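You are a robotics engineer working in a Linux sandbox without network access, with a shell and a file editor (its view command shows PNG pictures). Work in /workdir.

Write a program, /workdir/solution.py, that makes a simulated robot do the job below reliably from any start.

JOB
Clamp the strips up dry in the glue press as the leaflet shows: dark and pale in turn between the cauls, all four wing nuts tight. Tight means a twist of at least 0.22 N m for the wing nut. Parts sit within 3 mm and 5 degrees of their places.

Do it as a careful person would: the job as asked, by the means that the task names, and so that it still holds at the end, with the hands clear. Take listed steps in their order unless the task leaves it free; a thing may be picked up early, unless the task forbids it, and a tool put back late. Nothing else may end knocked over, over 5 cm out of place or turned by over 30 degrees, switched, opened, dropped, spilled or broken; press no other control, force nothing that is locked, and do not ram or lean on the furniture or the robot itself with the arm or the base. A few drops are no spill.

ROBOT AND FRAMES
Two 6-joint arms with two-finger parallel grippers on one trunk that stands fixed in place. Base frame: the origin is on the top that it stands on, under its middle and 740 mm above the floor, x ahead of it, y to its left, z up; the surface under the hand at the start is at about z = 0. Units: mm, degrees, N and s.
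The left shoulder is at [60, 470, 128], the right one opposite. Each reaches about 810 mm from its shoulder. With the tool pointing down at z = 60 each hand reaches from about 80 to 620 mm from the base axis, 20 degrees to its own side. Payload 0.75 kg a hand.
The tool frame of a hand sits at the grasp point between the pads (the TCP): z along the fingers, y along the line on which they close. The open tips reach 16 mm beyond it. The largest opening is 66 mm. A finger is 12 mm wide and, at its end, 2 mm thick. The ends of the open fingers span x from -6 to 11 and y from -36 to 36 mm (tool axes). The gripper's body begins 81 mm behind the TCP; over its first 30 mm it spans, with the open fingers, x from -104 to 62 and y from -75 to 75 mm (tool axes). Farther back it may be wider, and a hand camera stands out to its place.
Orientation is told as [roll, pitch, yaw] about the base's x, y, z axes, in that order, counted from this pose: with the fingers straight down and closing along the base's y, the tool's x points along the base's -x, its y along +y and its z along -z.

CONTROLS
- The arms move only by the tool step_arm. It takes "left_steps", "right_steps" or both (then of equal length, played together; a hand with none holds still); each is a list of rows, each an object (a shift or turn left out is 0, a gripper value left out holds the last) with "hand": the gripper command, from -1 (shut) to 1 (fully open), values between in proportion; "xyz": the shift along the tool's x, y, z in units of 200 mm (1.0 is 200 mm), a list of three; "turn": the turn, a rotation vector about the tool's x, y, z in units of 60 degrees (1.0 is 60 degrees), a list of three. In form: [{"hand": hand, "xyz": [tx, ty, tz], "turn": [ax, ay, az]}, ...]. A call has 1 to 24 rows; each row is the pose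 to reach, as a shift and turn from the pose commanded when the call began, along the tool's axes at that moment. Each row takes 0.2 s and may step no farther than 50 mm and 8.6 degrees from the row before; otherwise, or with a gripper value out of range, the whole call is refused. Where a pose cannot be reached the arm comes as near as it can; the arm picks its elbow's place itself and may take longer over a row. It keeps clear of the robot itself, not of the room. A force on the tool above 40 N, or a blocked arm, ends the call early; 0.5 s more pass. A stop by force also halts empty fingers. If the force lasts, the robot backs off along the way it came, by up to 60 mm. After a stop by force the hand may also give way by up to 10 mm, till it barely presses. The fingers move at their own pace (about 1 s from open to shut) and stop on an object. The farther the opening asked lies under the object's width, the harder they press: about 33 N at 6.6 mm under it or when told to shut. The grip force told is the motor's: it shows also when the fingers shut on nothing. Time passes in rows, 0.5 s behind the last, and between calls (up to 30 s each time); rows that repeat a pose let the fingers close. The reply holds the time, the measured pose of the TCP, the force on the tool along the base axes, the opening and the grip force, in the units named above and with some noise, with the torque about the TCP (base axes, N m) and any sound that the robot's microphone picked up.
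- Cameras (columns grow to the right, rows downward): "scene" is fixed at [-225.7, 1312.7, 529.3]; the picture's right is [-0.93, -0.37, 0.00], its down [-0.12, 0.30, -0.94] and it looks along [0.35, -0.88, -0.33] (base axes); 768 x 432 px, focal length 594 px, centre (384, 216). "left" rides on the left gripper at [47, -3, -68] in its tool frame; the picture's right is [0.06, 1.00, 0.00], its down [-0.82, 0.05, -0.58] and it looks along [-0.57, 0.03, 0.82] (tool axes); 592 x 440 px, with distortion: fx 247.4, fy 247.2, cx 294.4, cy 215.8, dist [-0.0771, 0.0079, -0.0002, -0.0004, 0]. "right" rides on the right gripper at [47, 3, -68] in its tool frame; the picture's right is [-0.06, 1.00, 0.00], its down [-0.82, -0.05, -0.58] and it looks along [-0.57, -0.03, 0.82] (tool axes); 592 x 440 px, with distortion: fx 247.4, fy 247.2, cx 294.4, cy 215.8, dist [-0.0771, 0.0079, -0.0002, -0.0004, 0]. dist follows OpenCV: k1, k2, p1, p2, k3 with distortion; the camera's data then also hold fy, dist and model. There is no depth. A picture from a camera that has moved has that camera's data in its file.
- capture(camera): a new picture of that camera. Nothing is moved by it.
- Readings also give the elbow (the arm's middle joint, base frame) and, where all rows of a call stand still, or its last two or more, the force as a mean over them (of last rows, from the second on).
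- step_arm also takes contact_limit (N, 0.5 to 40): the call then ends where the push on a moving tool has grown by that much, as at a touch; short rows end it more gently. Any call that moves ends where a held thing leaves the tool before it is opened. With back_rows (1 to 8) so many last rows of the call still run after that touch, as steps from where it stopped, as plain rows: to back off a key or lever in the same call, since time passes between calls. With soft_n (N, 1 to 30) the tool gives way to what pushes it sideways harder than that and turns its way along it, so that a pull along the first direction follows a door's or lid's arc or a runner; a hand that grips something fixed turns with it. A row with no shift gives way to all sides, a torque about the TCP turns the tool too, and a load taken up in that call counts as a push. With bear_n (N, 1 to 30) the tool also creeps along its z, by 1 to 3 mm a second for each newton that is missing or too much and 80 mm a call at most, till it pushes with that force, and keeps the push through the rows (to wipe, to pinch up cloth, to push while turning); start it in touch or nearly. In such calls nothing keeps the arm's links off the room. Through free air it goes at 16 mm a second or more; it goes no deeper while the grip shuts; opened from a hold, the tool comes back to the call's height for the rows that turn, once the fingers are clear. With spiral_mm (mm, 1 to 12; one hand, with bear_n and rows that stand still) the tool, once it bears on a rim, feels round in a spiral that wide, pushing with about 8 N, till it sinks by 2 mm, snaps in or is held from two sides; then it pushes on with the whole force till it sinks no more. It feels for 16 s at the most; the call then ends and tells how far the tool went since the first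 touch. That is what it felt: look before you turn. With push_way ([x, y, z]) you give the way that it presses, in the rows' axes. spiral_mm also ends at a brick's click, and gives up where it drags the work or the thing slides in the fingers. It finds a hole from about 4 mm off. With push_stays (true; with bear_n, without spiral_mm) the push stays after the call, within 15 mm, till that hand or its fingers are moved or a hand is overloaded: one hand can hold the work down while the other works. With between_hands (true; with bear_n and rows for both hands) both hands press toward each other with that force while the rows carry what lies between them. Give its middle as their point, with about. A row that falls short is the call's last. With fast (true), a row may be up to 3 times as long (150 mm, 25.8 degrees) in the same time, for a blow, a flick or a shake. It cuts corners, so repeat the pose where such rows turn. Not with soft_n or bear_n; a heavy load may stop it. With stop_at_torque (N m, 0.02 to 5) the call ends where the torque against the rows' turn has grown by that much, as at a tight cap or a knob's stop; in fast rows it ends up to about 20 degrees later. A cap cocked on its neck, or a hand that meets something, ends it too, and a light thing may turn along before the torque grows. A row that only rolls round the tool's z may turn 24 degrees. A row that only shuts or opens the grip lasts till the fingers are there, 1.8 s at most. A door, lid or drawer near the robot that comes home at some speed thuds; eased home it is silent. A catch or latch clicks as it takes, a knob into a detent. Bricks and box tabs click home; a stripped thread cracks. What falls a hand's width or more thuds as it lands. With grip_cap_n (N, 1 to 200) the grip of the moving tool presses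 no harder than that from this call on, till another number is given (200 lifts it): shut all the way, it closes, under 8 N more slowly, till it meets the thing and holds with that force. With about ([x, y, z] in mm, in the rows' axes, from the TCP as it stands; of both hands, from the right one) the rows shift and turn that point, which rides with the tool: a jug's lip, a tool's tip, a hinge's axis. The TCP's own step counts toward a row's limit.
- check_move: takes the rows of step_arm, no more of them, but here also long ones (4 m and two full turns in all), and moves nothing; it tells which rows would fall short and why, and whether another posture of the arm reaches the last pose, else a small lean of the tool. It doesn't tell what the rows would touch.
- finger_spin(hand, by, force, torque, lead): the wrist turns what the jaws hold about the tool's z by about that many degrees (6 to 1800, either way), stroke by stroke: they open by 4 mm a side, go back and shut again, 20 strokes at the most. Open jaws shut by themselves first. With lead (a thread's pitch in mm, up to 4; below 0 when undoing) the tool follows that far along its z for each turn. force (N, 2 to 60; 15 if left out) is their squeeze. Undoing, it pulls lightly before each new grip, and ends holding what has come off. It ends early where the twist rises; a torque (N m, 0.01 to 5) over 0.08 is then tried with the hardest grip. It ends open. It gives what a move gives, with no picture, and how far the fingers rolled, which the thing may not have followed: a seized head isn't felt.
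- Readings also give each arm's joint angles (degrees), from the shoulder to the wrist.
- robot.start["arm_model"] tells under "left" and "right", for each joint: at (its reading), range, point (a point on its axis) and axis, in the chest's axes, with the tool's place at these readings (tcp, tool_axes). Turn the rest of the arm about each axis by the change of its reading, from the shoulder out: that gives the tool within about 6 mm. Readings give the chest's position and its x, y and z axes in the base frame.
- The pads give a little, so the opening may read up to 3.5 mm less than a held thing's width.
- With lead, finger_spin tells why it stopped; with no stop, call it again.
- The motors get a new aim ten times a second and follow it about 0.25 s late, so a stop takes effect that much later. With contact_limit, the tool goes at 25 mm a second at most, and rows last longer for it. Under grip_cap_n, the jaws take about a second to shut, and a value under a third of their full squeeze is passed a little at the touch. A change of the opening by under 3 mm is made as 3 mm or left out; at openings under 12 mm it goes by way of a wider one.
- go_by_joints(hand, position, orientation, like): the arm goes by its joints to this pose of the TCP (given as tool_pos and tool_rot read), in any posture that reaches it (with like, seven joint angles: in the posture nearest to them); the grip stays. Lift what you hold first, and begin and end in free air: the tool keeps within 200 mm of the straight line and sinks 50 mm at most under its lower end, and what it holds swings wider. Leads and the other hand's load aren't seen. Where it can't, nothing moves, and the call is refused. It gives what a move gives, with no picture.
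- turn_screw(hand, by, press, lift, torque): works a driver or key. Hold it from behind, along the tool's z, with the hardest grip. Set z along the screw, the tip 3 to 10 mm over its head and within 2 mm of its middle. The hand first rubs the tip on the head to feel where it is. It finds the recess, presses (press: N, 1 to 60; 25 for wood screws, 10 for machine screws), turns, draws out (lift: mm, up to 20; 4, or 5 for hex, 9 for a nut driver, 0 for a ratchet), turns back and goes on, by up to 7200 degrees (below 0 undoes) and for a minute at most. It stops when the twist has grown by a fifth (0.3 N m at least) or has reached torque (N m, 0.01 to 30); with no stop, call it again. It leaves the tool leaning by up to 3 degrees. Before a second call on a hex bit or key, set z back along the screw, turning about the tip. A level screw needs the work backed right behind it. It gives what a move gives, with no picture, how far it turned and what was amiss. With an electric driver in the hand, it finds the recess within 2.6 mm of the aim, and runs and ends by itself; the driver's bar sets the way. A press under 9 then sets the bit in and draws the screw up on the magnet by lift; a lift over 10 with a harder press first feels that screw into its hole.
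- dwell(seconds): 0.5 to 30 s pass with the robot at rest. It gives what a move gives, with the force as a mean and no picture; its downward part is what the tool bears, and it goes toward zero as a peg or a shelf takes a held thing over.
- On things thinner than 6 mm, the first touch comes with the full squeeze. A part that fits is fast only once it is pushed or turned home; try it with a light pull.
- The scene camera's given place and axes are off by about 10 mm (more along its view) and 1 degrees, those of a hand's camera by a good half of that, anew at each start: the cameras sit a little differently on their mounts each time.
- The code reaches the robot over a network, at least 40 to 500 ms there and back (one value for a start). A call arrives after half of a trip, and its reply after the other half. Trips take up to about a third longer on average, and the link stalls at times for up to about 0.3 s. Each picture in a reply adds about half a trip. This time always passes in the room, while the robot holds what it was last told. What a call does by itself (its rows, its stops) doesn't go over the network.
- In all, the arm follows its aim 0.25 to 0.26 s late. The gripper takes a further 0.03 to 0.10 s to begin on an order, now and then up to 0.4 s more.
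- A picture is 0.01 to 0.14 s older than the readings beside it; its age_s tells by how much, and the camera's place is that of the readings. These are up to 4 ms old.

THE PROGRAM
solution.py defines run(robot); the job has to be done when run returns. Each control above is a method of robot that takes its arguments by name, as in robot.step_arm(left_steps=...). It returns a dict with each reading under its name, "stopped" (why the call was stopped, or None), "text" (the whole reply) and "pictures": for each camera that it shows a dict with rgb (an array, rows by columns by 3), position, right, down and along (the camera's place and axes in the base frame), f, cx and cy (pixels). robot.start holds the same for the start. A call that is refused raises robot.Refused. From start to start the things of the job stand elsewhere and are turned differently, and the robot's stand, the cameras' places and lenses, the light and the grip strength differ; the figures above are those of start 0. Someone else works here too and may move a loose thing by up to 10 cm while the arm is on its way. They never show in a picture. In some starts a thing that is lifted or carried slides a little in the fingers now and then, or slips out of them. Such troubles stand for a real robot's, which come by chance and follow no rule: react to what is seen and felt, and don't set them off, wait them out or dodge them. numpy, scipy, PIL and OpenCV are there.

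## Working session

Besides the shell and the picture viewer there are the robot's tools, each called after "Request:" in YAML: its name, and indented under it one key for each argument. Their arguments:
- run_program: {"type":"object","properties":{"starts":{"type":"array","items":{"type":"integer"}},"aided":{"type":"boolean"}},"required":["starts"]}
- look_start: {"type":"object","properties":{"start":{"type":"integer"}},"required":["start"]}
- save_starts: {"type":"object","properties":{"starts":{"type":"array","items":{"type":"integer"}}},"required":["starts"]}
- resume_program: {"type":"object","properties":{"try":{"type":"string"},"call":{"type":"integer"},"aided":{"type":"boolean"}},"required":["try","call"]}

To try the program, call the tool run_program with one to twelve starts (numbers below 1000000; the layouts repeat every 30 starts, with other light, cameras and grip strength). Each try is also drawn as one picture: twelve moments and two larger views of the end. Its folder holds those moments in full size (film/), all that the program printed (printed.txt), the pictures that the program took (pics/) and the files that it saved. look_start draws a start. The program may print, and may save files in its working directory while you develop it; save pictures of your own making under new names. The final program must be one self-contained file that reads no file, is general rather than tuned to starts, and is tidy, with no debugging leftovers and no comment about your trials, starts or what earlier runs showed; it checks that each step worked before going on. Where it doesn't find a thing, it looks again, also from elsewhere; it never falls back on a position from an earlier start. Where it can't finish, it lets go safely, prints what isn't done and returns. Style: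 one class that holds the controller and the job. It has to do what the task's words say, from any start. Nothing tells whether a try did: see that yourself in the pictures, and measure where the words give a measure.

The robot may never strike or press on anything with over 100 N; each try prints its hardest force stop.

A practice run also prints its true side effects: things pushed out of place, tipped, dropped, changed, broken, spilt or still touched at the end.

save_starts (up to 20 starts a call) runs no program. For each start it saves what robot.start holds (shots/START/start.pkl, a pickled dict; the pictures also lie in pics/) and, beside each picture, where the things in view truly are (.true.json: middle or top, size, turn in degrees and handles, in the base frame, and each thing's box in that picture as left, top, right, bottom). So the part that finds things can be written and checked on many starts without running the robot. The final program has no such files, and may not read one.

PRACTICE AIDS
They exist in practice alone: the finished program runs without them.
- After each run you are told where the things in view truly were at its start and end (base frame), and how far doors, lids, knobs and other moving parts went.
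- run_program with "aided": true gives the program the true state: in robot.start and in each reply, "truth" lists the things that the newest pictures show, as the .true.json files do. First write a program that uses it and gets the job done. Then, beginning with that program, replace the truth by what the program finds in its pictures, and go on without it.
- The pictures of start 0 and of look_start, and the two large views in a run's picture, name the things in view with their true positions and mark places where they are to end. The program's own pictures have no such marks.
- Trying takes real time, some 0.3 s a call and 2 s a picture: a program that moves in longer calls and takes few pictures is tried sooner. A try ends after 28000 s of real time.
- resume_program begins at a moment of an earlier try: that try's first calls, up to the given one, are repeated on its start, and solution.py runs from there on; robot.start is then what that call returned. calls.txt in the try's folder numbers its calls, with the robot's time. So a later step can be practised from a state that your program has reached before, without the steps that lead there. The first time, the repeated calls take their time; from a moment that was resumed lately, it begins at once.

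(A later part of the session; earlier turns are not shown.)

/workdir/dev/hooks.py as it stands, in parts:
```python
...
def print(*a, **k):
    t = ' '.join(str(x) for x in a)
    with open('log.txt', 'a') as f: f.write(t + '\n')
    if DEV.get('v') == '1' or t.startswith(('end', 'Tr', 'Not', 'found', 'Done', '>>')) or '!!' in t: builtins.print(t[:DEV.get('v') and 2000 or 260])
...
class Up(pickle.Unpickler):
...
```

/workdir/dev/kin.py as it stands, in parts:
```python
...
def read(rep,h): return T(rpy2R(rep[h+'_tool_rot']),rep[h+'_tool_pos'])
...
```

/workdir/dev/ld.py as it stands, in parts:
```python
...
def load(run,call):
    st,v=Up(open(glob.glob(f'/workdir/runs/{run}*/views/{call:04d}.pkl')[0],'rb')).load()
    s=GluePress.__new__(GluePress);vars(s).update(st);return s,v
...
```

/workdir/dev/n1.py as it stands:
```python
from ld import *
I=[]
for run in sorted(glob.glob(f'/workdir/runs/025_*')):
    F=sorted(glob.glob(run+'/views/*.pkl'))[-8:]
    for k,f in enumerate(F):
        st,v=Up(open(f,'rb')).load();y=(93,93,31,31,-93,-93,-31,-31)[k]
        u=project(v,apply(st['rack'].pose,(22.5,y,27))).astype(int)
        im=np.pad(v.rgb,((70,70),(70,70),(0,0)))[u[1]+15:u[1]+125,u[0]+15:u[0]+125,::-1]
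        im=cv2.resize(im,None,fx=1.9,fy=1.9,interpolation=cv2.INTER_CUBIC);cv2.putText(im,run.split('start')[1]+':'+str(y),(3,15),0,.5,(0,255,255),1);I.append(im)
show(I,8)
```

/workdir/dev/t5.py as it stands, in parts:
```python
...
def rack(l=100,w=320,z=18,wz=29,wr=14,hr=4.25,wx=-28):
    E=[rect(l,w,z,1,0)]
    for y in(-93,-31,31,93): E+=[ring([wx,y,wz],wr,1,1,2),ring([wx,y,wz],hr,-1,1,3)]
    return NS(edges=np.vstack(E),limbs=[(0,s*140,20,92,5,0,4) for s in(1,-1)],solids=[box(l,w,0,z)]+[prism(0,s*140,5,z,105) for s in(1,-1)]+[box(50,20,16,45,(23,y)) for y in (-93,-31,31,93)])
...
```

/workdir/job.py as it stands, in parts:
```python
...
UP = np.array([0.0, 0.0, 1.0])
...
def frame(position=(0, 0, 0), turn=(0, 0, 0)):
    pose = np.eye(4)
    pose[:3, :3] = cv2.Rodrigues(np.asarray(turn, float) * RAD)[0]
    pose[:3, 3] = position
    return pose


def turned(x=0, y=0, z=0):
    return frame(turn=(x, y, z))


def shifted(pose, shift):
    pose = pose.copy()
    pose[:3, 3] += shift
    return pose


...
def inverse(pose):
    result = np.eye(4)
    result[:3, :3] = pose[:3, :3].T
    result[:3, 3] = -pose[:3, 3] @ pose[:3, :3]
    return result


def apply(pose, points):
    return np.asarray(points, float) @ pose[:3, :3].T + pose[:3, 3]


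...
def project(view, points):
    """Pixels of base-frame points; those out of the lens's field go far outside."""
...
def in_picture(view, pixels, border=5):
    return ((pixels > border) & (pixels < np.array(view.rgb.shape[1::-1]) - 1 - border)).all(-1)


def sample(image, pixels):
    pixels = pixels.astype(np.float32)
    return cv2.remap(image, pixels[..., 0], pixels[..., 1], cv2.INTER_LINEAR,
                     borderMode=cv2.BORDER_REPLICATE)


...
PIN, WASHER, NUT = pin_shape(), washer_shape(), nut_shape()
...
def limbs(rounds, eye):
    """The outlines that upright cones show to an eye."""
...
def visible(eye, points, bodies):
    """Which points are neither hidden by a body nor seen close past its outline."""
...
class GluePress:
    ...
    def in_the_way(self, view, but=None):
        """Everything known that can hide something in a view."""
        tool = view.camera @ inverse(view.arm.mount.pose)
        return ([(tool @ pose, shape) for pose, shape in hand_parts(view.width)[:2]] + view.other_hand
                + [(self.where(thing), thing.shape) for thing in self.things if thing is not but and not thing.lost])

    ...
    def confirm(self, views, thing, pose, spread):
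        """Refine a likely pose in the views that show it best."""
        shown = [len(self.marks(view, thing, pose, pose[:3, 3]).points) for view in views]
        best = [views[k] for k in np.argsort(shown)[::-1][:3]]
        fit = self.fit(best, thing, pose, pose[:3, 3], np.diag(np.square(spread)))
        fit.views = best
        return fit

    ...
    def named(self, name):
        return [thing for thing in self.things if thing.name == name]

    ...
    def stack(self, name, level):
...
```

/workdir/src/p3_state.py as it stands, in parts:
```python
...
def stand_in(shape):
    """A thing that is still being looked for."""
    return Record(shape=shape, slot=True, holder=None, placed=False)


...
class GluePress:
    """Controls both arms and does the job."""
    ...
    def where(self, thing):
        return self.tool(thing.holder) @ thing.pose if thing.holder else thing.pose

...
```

```bash
cd /workdir; ls shots/6 shots/6/pics; python3 - <<'E'
import json,glob
for f in sorted(glob.glob('/workdir/shots/6/pics/*.true.json'))[:1]:
    print(f); print(open(f).read()[:5000])
E
```

```text
shots/6:
pics
start.pkl

shots/6/pics:
000_left.json
000_left.png
000_left.true.json
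000_right.json
000_right.png
000_right.true.json
000_scene.json
000_scene.png
000_scene.true.json
/workdir/shots/6/pics/000_left.true.json
{"time_s": 0.0, "things": [{"name": "green caul", "centre": [281.0, 189.0, 6.0], "size": [210.0, 44.0, 12.0], "yaw": -1.0, "tilt": 0, "foot_top_z": [0.0, 12.0], "box": [308, 1, 373, 171]}, {"name": "dark strip", "centre": [269.0, 263.0, 5.0], "size": [210.0, 44.0, 10.0], "yaw": 6.0, "tilt": 0, "foot_top_z": [0.0, 10.0], "box": [360, -2, 426, 166]}, {"name": "pale strip", "centre": [318.0, -271.0, 5.0], "size": [210.0, 44.0, 10.0], "yaw": -2.0, "tilt": 0, "foot_top_z": [0.0, 10.0], "box": [-24, 19, 63, 185]}, {"name": "dark strip", "centre": [338.0, 334.0, 5.0], "size": [210.0, 44.0, 10.0], "yaw": 0.0, "tilt": 0, "foot_top_z": [0.0, 10.0], "box": [392, 67, 461, 181]}, {"name": "pale strip", "centre": [338.0, -334.0, 5.0], "size": [210.0, 44.0, 10.0], "yaw": 0.0, "tilt": 0, "foot_top_z": [0.0, 10.0], "box": [-24, 103, 27, 194]}, {"name": "dark strip", "centre": [383.0, 498.0, 5.0], "size": [210.0, 44.0, 10.0], "yaw": -28.0, "tilt": 0, "foot_top_z": [0.0, 10.0], "box": [455, 115, 551, 204]}, {"name": "pale strip", "centre": [314.0, -464.0, 5.0], "size": [210.0, 44.0, 10.0], "yaw": 135.0, "tilt": 0, "foot_top_z": [0.0, 10.0]}, {"name": "green caul", "centre": [298.0, -194.0, 6.0], "size": [210.0, 44.0, 12.0], "yaw": -3.0, "tilt": 0, "foot_top_z": [0.0, 12.0], "box": [-11, -7, 104, 176]}, {"name": "cross batten", "centre": [407.0, 74.0, 8.0], "size": [116.0, 28.0, 16.0], "yaw": -83.0, "tilt": 0, "foot_top_z": [0.0, 16.0], "box": [212, 166, 288, 191]}, {"name": "cross batten", "centre": [389.0, -65.0, 8.0], "size": [116.0, 28.0, 16.0], "yaw": -72.0, "tilt": 0, "foot_top_z": [0.0, 16.0], "box": [118, 148, 199, 180]}, {"name": "guide pin", "centre":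 [500.0, 128.0, 54.0], "size": [10.0, 10.0, 102.0], "yaw": -89.0, "tilt": 0, "foot_top_z": [3.0, 105.0], "box": [281, 228, 288, 267]}, {"name": "guide pin", "centre": [506.0, -152.0, 54.0], "size": [10.0, 10.0, 102.0], "yaw": -89.0, "tilt": 0, "foot_top_z": [3.0, 105.0]}, {"name": "wide washer", "centre": [473.0, 81.0, 28.0], "size": [28.0, 28.0, 3.0], "yaw": -89.0, "tilt": 0, "foot_top_z": [26.0, 29.0], "box": [247, 213, 264, 228]}, {"name": "wide washer", "centre": [475.0, 19.0, 28.0], "size": [28.0, 28.0, 3.0], "yaw": -89.0, "tilt": 0, "foot_top_z": [26.0, 29.0], "box": [209, 212, 226, 228]}, {"name": "wide washer", "centre": [476.0, -43.0, 28.0], "size": [28.0, 28.0, 3.0], "yaw": -89.0, "tilt": 0, "foot_top_z": [26.0, 29.0]}, {"name": "wide washer", "centre": [477.0, -105.0, 28.0], "size": [28.0, 28.0, 3.0], "yaw": -89.0, "tilt": 0, "foot_top_z": [26.0, 29.0]}]}
```

```bash
cd /workdir/dev; python3 n1.py
```

```text
(no output)
```

View /workdir/v/m.png

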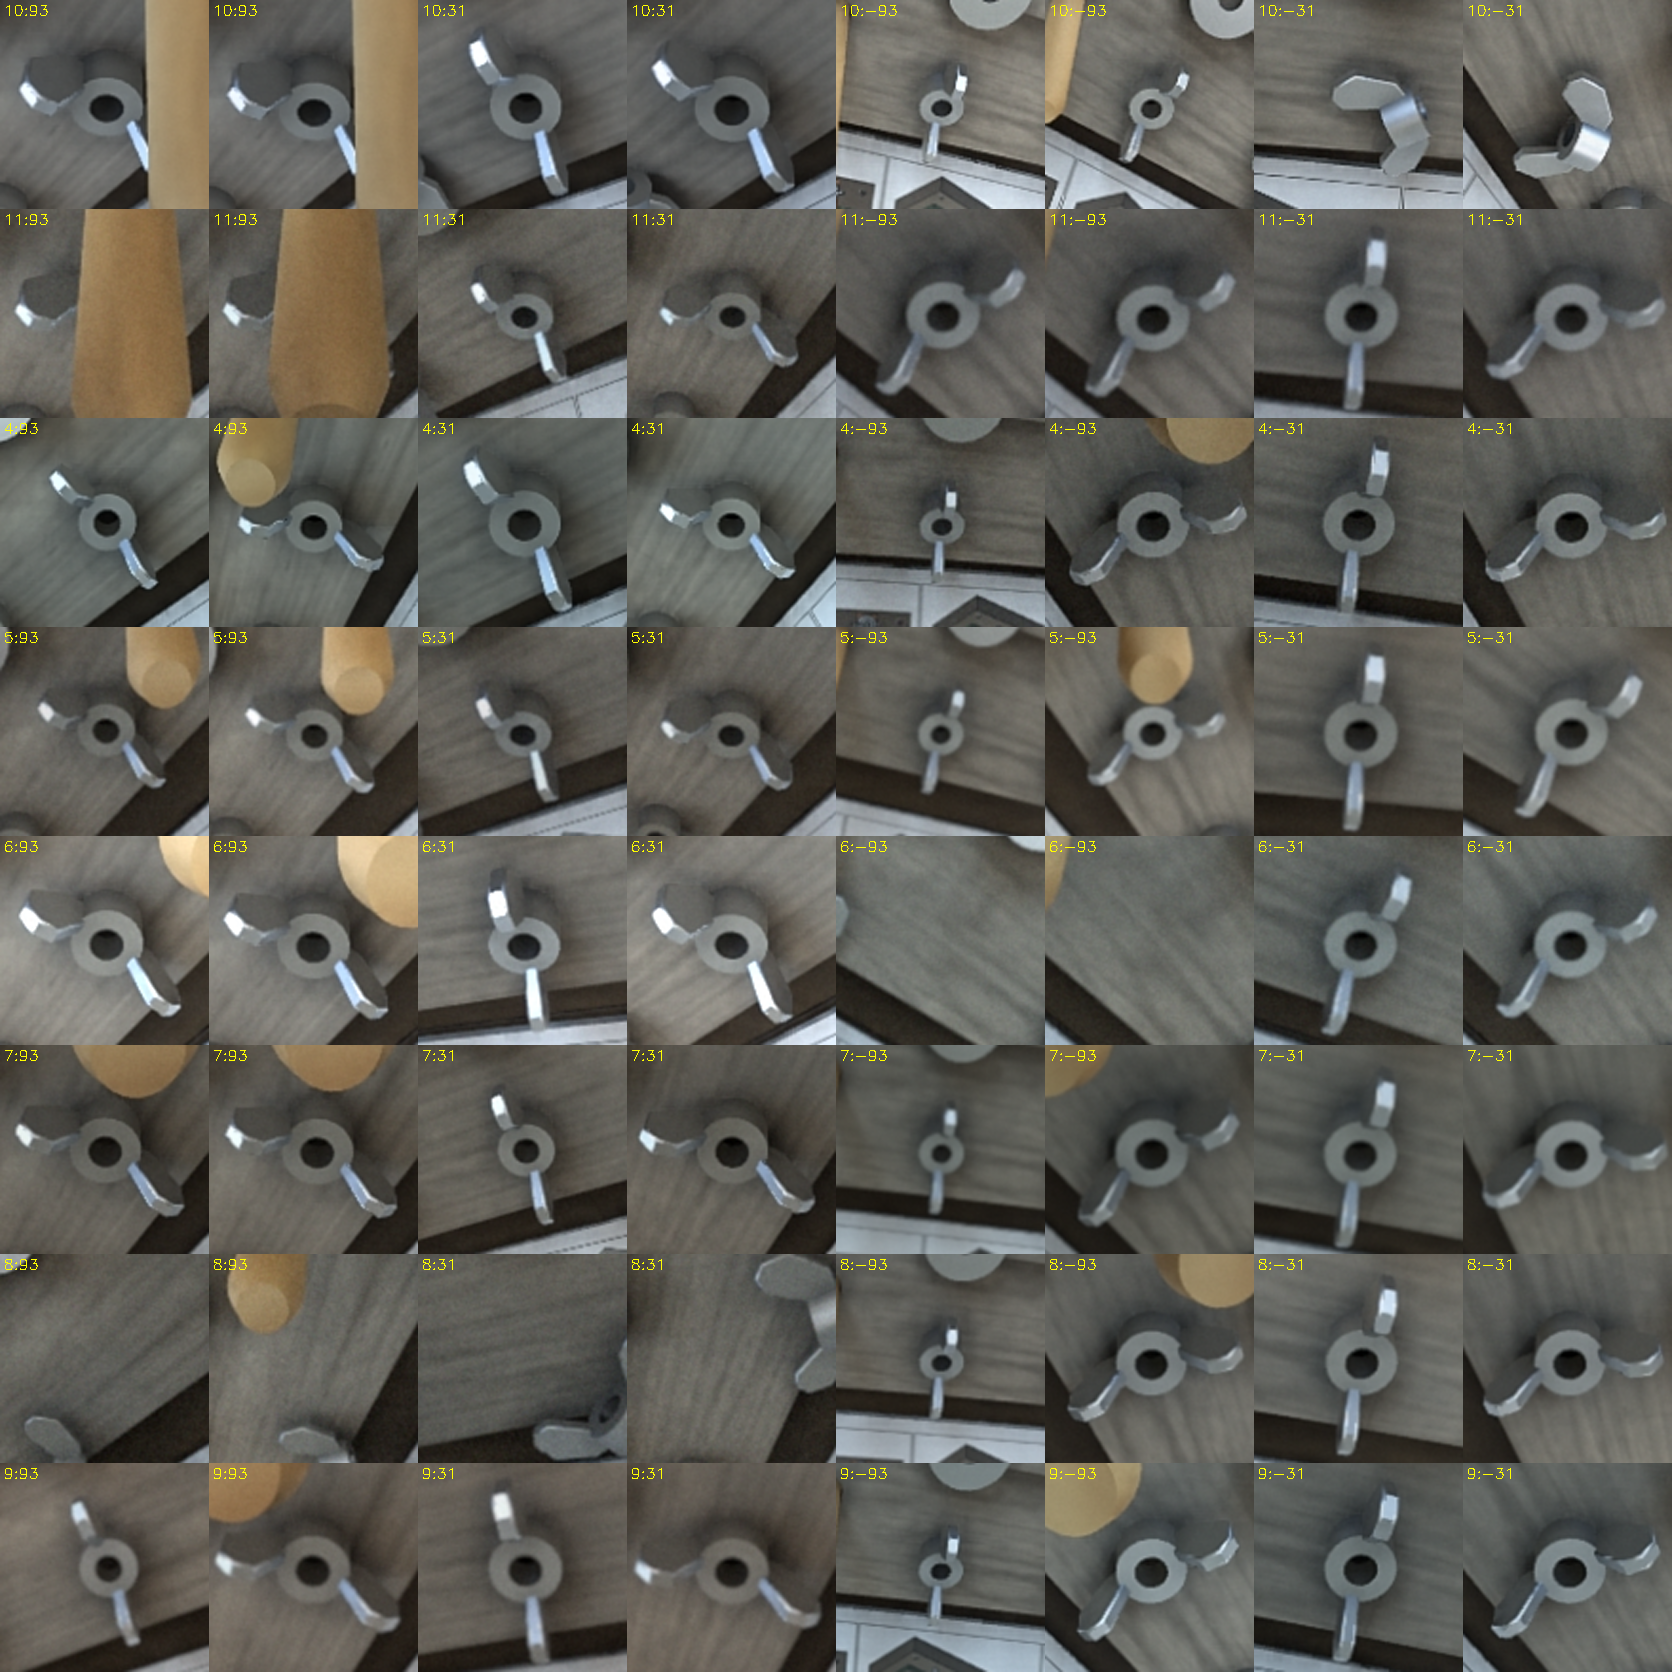

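```bash
cd /workdir; python3 - <<'E'
import json,glob,math
for st in range(20):
    T={}
    for f in sorted(glob.glob(f'/workdir/shots/{st}/pics/*.true.json')):
        for t in json.load(open(f))['things']:
            T[(t['name'],tuple(t['centre']))]=t
    names=sorted(set(k[0] for k in T))
    if st==0: print(names)
    pins=[t for t in T.values() if t['name']=='guide pin']
    nuts=[t for t in T.values() if 'nut' in t['name']]
    if len(pins)==2:
        a,b=sorted([p['centre'] for p in pins],key=lambda c:c[1]);c=[(a[0]+b[0])/2,(a[1]+b[1])/2];ang=math.atan2(b[1]-a[1],b[0]-a[0])-math.pi/2
    else: c=None
    out=[]
    for n in nuts:
        x,y,z=n['centre']
        if c:
            dx,dy=x-c[0],y-c[1];x,y=dx*math.cos(ang)+dy*math.sin(ang),-dx*math.sin(ang)+dy*math.cos(ang)
        out.append((round(x),round(y),z,n['yaw'],n['tilt']))
    print(st,c,len(nuts),[o for o in out if o[4]>5])
E
```

```text
['cross batten', 'dark strip', 'green caul', 'guide pin', 'pale strip', 'wide washer']
0 [453.5, 0.0] 0 []
1 [498.0, -50.0] 0 []
2 [500.5, -144.0] 0 []
3 [498.0, 0.0] 0 []
4 [456.5, -9.5] 0 []
5 [498.0, -50.0] 0 []
6 [503.0, -12.0] 0 []
7 [398.0, -50.0] 0 []
8 [448.0, 0.0] 0 []
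9 [453.0, 24.0] 0 []
10 [504.0, 0.5] 0 []
11 [448.0, -100.0] 0 []
12 [504.5, -80.0] 0 []
13 [448.0, -100.0] 0 []
14 [450.0, -31.0] 0 []
15 [448.0, -50.0] 0 []
16 [503.5, -44.0] 0 []
17 [498.0, -50.0] 0 []
18 [448.0, 0.0] 0 []
19 [448.0, 0.0] 0 []
```

```bash
cd /workdir/dev; cat > n3.py <<'E'
from ld import *
import time
def rests_of(kind):
    R={'up':np.eye(4),'L':turned(x=16)@turned(y=90),'R':turned(x=-16)@turned(y=90),'F':turned(y=90),'N':turned(y=30)@turned(y=90)}[kind]
    if kind!='up': R=R@turned(z=90)
    R=R@frame((0,0,-9));R[2,3]-=apply(R,NUT.corners)[:,2].min();return R
def layer(s,views,grid):
    field,cover=0,0.2
    for view in views:
        pixels,coarse=project(view,grid),grid[::3,::3]
        seen=visible(view.camera[:3,3],coarse.reshape(-1,3),s.in_the_way(view))
        seen=cv2.resize(seen.reshape(coarse.shape[:2]).astype(np.uint8),grid.shape[1::-1])
        seen=cv2.erode(seen*in_picture(view,pixels),np.ones((5,5)))
        weight=seen*((view.camera[2,3]-grid[0,0,2])/np.linalg.norm(grid-view.camera[:3,3],axis=2))**2
        grey=cv2.GaussianBlur(sample(view.rgb.astype(np.float32).mean(2),pixels),(0,0),.8)
        gx,gy=cv2.Sobel(grey,-1,0,1,scale=1/8),cv2.Sobel(grey,-1,1,0,scale=1/8)
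        n=np.hypot(gx,gy)+3
        field=field+np.dstack([gx/n,gy/n,(gx*gx-gy*gy)/n**2,2*gx*gy/n**2])*weight[...,None];cover=cover+weight
    return (field/cover[...,None]).astype(np.float32)
def scan2(s,views,shape,rests,level,centre,span,count,step=1.25,dy=10):
    rim=int(30/step)
    xs,ys=(centre[k]+step*np.arange(-int(span[k]/step)-rim,int(span[k]/step)+rim+1) for k in (0,1))
    L={};scores=[];P=[]
    for name,rest in rests.items():
        eye=apply(inverse(rest),1000*UP);edges=np.vstack([shape.edges,*limbs(shape.rounds,eye)])
        edges=edges[visible(eye,edges[:,:3],[(np.eye(4),shape)])];edges=edges[::max(1,len(edges)//80)]
        for yaw in range(0,360 if name!='up' else 180,dy):
            pose=turned(z=yaw)@rest;pts=apply(pose,edges[:,:3]);t=edges[:,3:6]@pose[:3,:3].T;d=edges[:,6:9]@pose[:3,:3].T
            w=np.c_[-d[:,:2]*.5,t[:,1]**2-t[:,0]**2,-2*t[:,0]*t[:,1]];w[:,2:]*=np.where(np.abs(d).sum(1)>0,.5,1)[:,None];w=(w/len(w)).astype(np.float32)
            sc=0
            for (i,j,k),ww in zip(np.round(pts/(step,step,2.5)).astype(int)+(rim,rim,0),w):
                if k not in L: L[k]=layer(s,views,np.stack(np.broadcast_arrays(xs[:,None],ys,level+2.5*k),-1))
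                sc=sc+L[k][i:i+len(xs)-2*rim,j:j+len(ys)-2*rim]@ww
            scores.append(sc);P.append((name,yaw,pose))
    score,best=np.max(scores,0),np.argmax(scores,0);out=[]
    while len(out)<count:
        i,j=np.unravel_index(score.argmax(),score.shape);n,yaw,pose=P[best[i,j]]
        out.append((float(score[i,j]),n,yaw,shifted(pose,(xs[i+rim],ys[j+rim],level))));cv2.circle(score,(int(j),int(i)),int(18/step),0,-1)
    return out
def getviews(run):
    F=sorted(glob.glob(f'/workdir/runs/{run}/views/*.pkl'))[-8:];V=[]
    for f in F:
        st,v=Up(open(f,'rb')).load();V.append(v)
    s=GluePress.__new__(GluePress);vars(s).update(st)
    for t in s.named('wing nut'): t.lost=True
    return s,V
if __name__=='__main__':
  for r in sys.argv[1:]:
    s,V=getviews('025_start'+r);t=time.time()
    out=scan2(s,V,NUT,{k:rests_of(k) for k in ('up','L','R','F','N')},18,s.rack.pose[:2,3],(75,175),7)
    print(r,'%.1fs'%(time.time()-t))
    for sc,n,yaw,pose in out:
        fit=s.confirm(V,stand_in(NUT),pose,(1.5,1.5,1.5,6,6,6));p=inverse(s.rack.pose)@fit.pose
        print('  %.2f %s %d'%(sc,n,yaw),'fit %.2f n%d'%(fit.match,fit.count),apply(p,(0,0,9)).round(1),'axis',p[:3,2].round(2),'wing',p[:3,0].round(2))
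E
python3 n3.py 6 8 10 11
```

```text
6 2.6s
  0.27 F 190 fit 0.63 n325 [  42.4 -143.6   27.8] axis [-0.99 -0.1  -0.01] wing [ 0.1  -1.   -0.01]
  0.23 up 0 fit 0.61 n410 [22.  93.4 27.7] axis [-0.01  0.    1.  ] wing [1.   0.01 0.01]
  0.22 up 0 fit 0.63 n363 [ 22.4 -30.9  27.2] axis [-0.02 -0.01  1.  ] wing [ 1.   -0.01  0.02]
  0.19 up 0 fit 0.66 n347 [22.  31.3 27.2] axis [0.01 0.02 1.  ] wing [ 1.   -0.01 -0.01]
  0.15 N 200 fit 0.19 n419 [34.3 77.5 28.9] axis [-0.89 -0.36 -0.29] wing [ 0.4  -0.91 -0.08]
  0.15 F 150 fit 0.25 n326 [  49.3 -115.9   26.4] axis [-0.88  0.47 -0.05] wing [-0.47 -0.87  0.1 ]
  0.14 up 90 fit 0.24 n372 [59.5 70.1 26.6] axis [0.1  0.06 0.99] wing [-0.08  1.   -0.05]
8 2.2s
  0.30 F 220 fit 0.65 n344 [44.  52.  27.1] axis [-0.77 -0.63 -0.02] wing [ 0.63 -0.77 -0.02]
  0.26 F 40 fit 0.61 n371 [ 37.  149.9  27.7] axis [ 0.72  0.69 -0.01] wing [-0.69  0.72 -0.01]
  0.20 up 0 fit 0.60 n377 [ 22.2 -31.1  27. ] axis [-0.01 -0.01  1.  ] wing [ 1.   -0.    0.01]
  0.19 up 0 fit 0.58 n394 [ 22.3 -93.4  27.3] axis [-0.01  0.01  1.  ] wing [ 1.   -0.01  0.01]
  0.15 N 170 fit 0.29 n375 [ 60.2 157.6  26.8] axis [-0.88  0.08 -0.48] wing [-0.18 -0.97  0.17]
  0.14 up 80 fit 0.12 n326 [-62.4  38.4  26.4] axis [ 0.04 -0.02  1.  ] wing [0.27 0.96 0.01]
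  0.14 F 190 fit 0.26 n317 [56.1 36.3 26.6] axis [-0.99 -0.16  0.01] wing [ 0.16 -0.98 -0.06]
10 2.5s
  0.30 F 310 fit 0.63 n324 [ 26. -18.  27.] axis [ 0.61 -0.8  -0.01] wing [ 0.79  0.61 -0.02]
  0.21 up 0 fit 0.67 n257 [ 22.5 -93.3  27. ] axis [-0.01 -0.    1.  ] wing [ 1.   -0.    0.01]
  0.20 up 0 fit 0.63 n350 [22.2 93.7 27.2] axis [-0.   -0.07  1.  ] wing [1.   0.05 0.  ]
  0.20 up 0 fit 0.63 n361 [22.2 31.3 27.2] axis [-0.01  0.01  1.  ] wing [1.   0.   0.01]
  0.17 N 200 fit 0.35 n275 [  36.2 -109.4   26.2] axis [-0.82 -0.13 -0.55] wing [ 0.15 -0.99  0.01]
  0.17 N 160 fit 0.29 n321 [ 35.5 -76.5  28.7] axis [-0.89  0.23 -0.4 ] wing [-0.29 -0.95  0.08]
  0.17 R 30 fit 0.36 n303 [ 71.1 -80.2  29.3] axis [0.87 0.49 0.1 ] wing [-0.45  0.86 -0.25]
11 2.3s
  0.22 up 0 fit 0.68 n344 [21.8 93.7 27.3] axis [-0.01 -0.    1.  ] wing [1.   0.   0.01]
  0.21 up 0 fit 0.56 n408 [ 22.2 -93.1  27. ] axis [-0.01 -0.    1.  ] wing [1.   0.   0.01]
  0.20 up 0 fit 0.62 n341 [ 22.4 -30.7  26.4] axis [-0.   -0.01  1.  ] wing [1. 0. 0.]
  0.17 up 0 fit 0.63 n352 [22.1 31.6 27. ] axis [-0.  0.  1.] wing [1. 0. 0.]
  0.15 F 130 fit 0.32 n379 [ 40.8 -86.6  24.6] axis [-0.63  0.78 -0.  ] wing [-0.76 -0.62 -0.17]
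  0.15 R 20 fit 0.22 n355 [ 75.1 -61.4  26.7] axis [ 0.92  0.39 -0.06] wing [-0.38  0.84 -0.39]
  0.14 F 160 fit 0.17 n336 [ 35.2 109.4  26.9] axis [-0.94  0.34  0.06] wing [-0.34 -0.94  0.02]<string>:330: RuntimeWarning: divide by zero encountered in scalar divide
```

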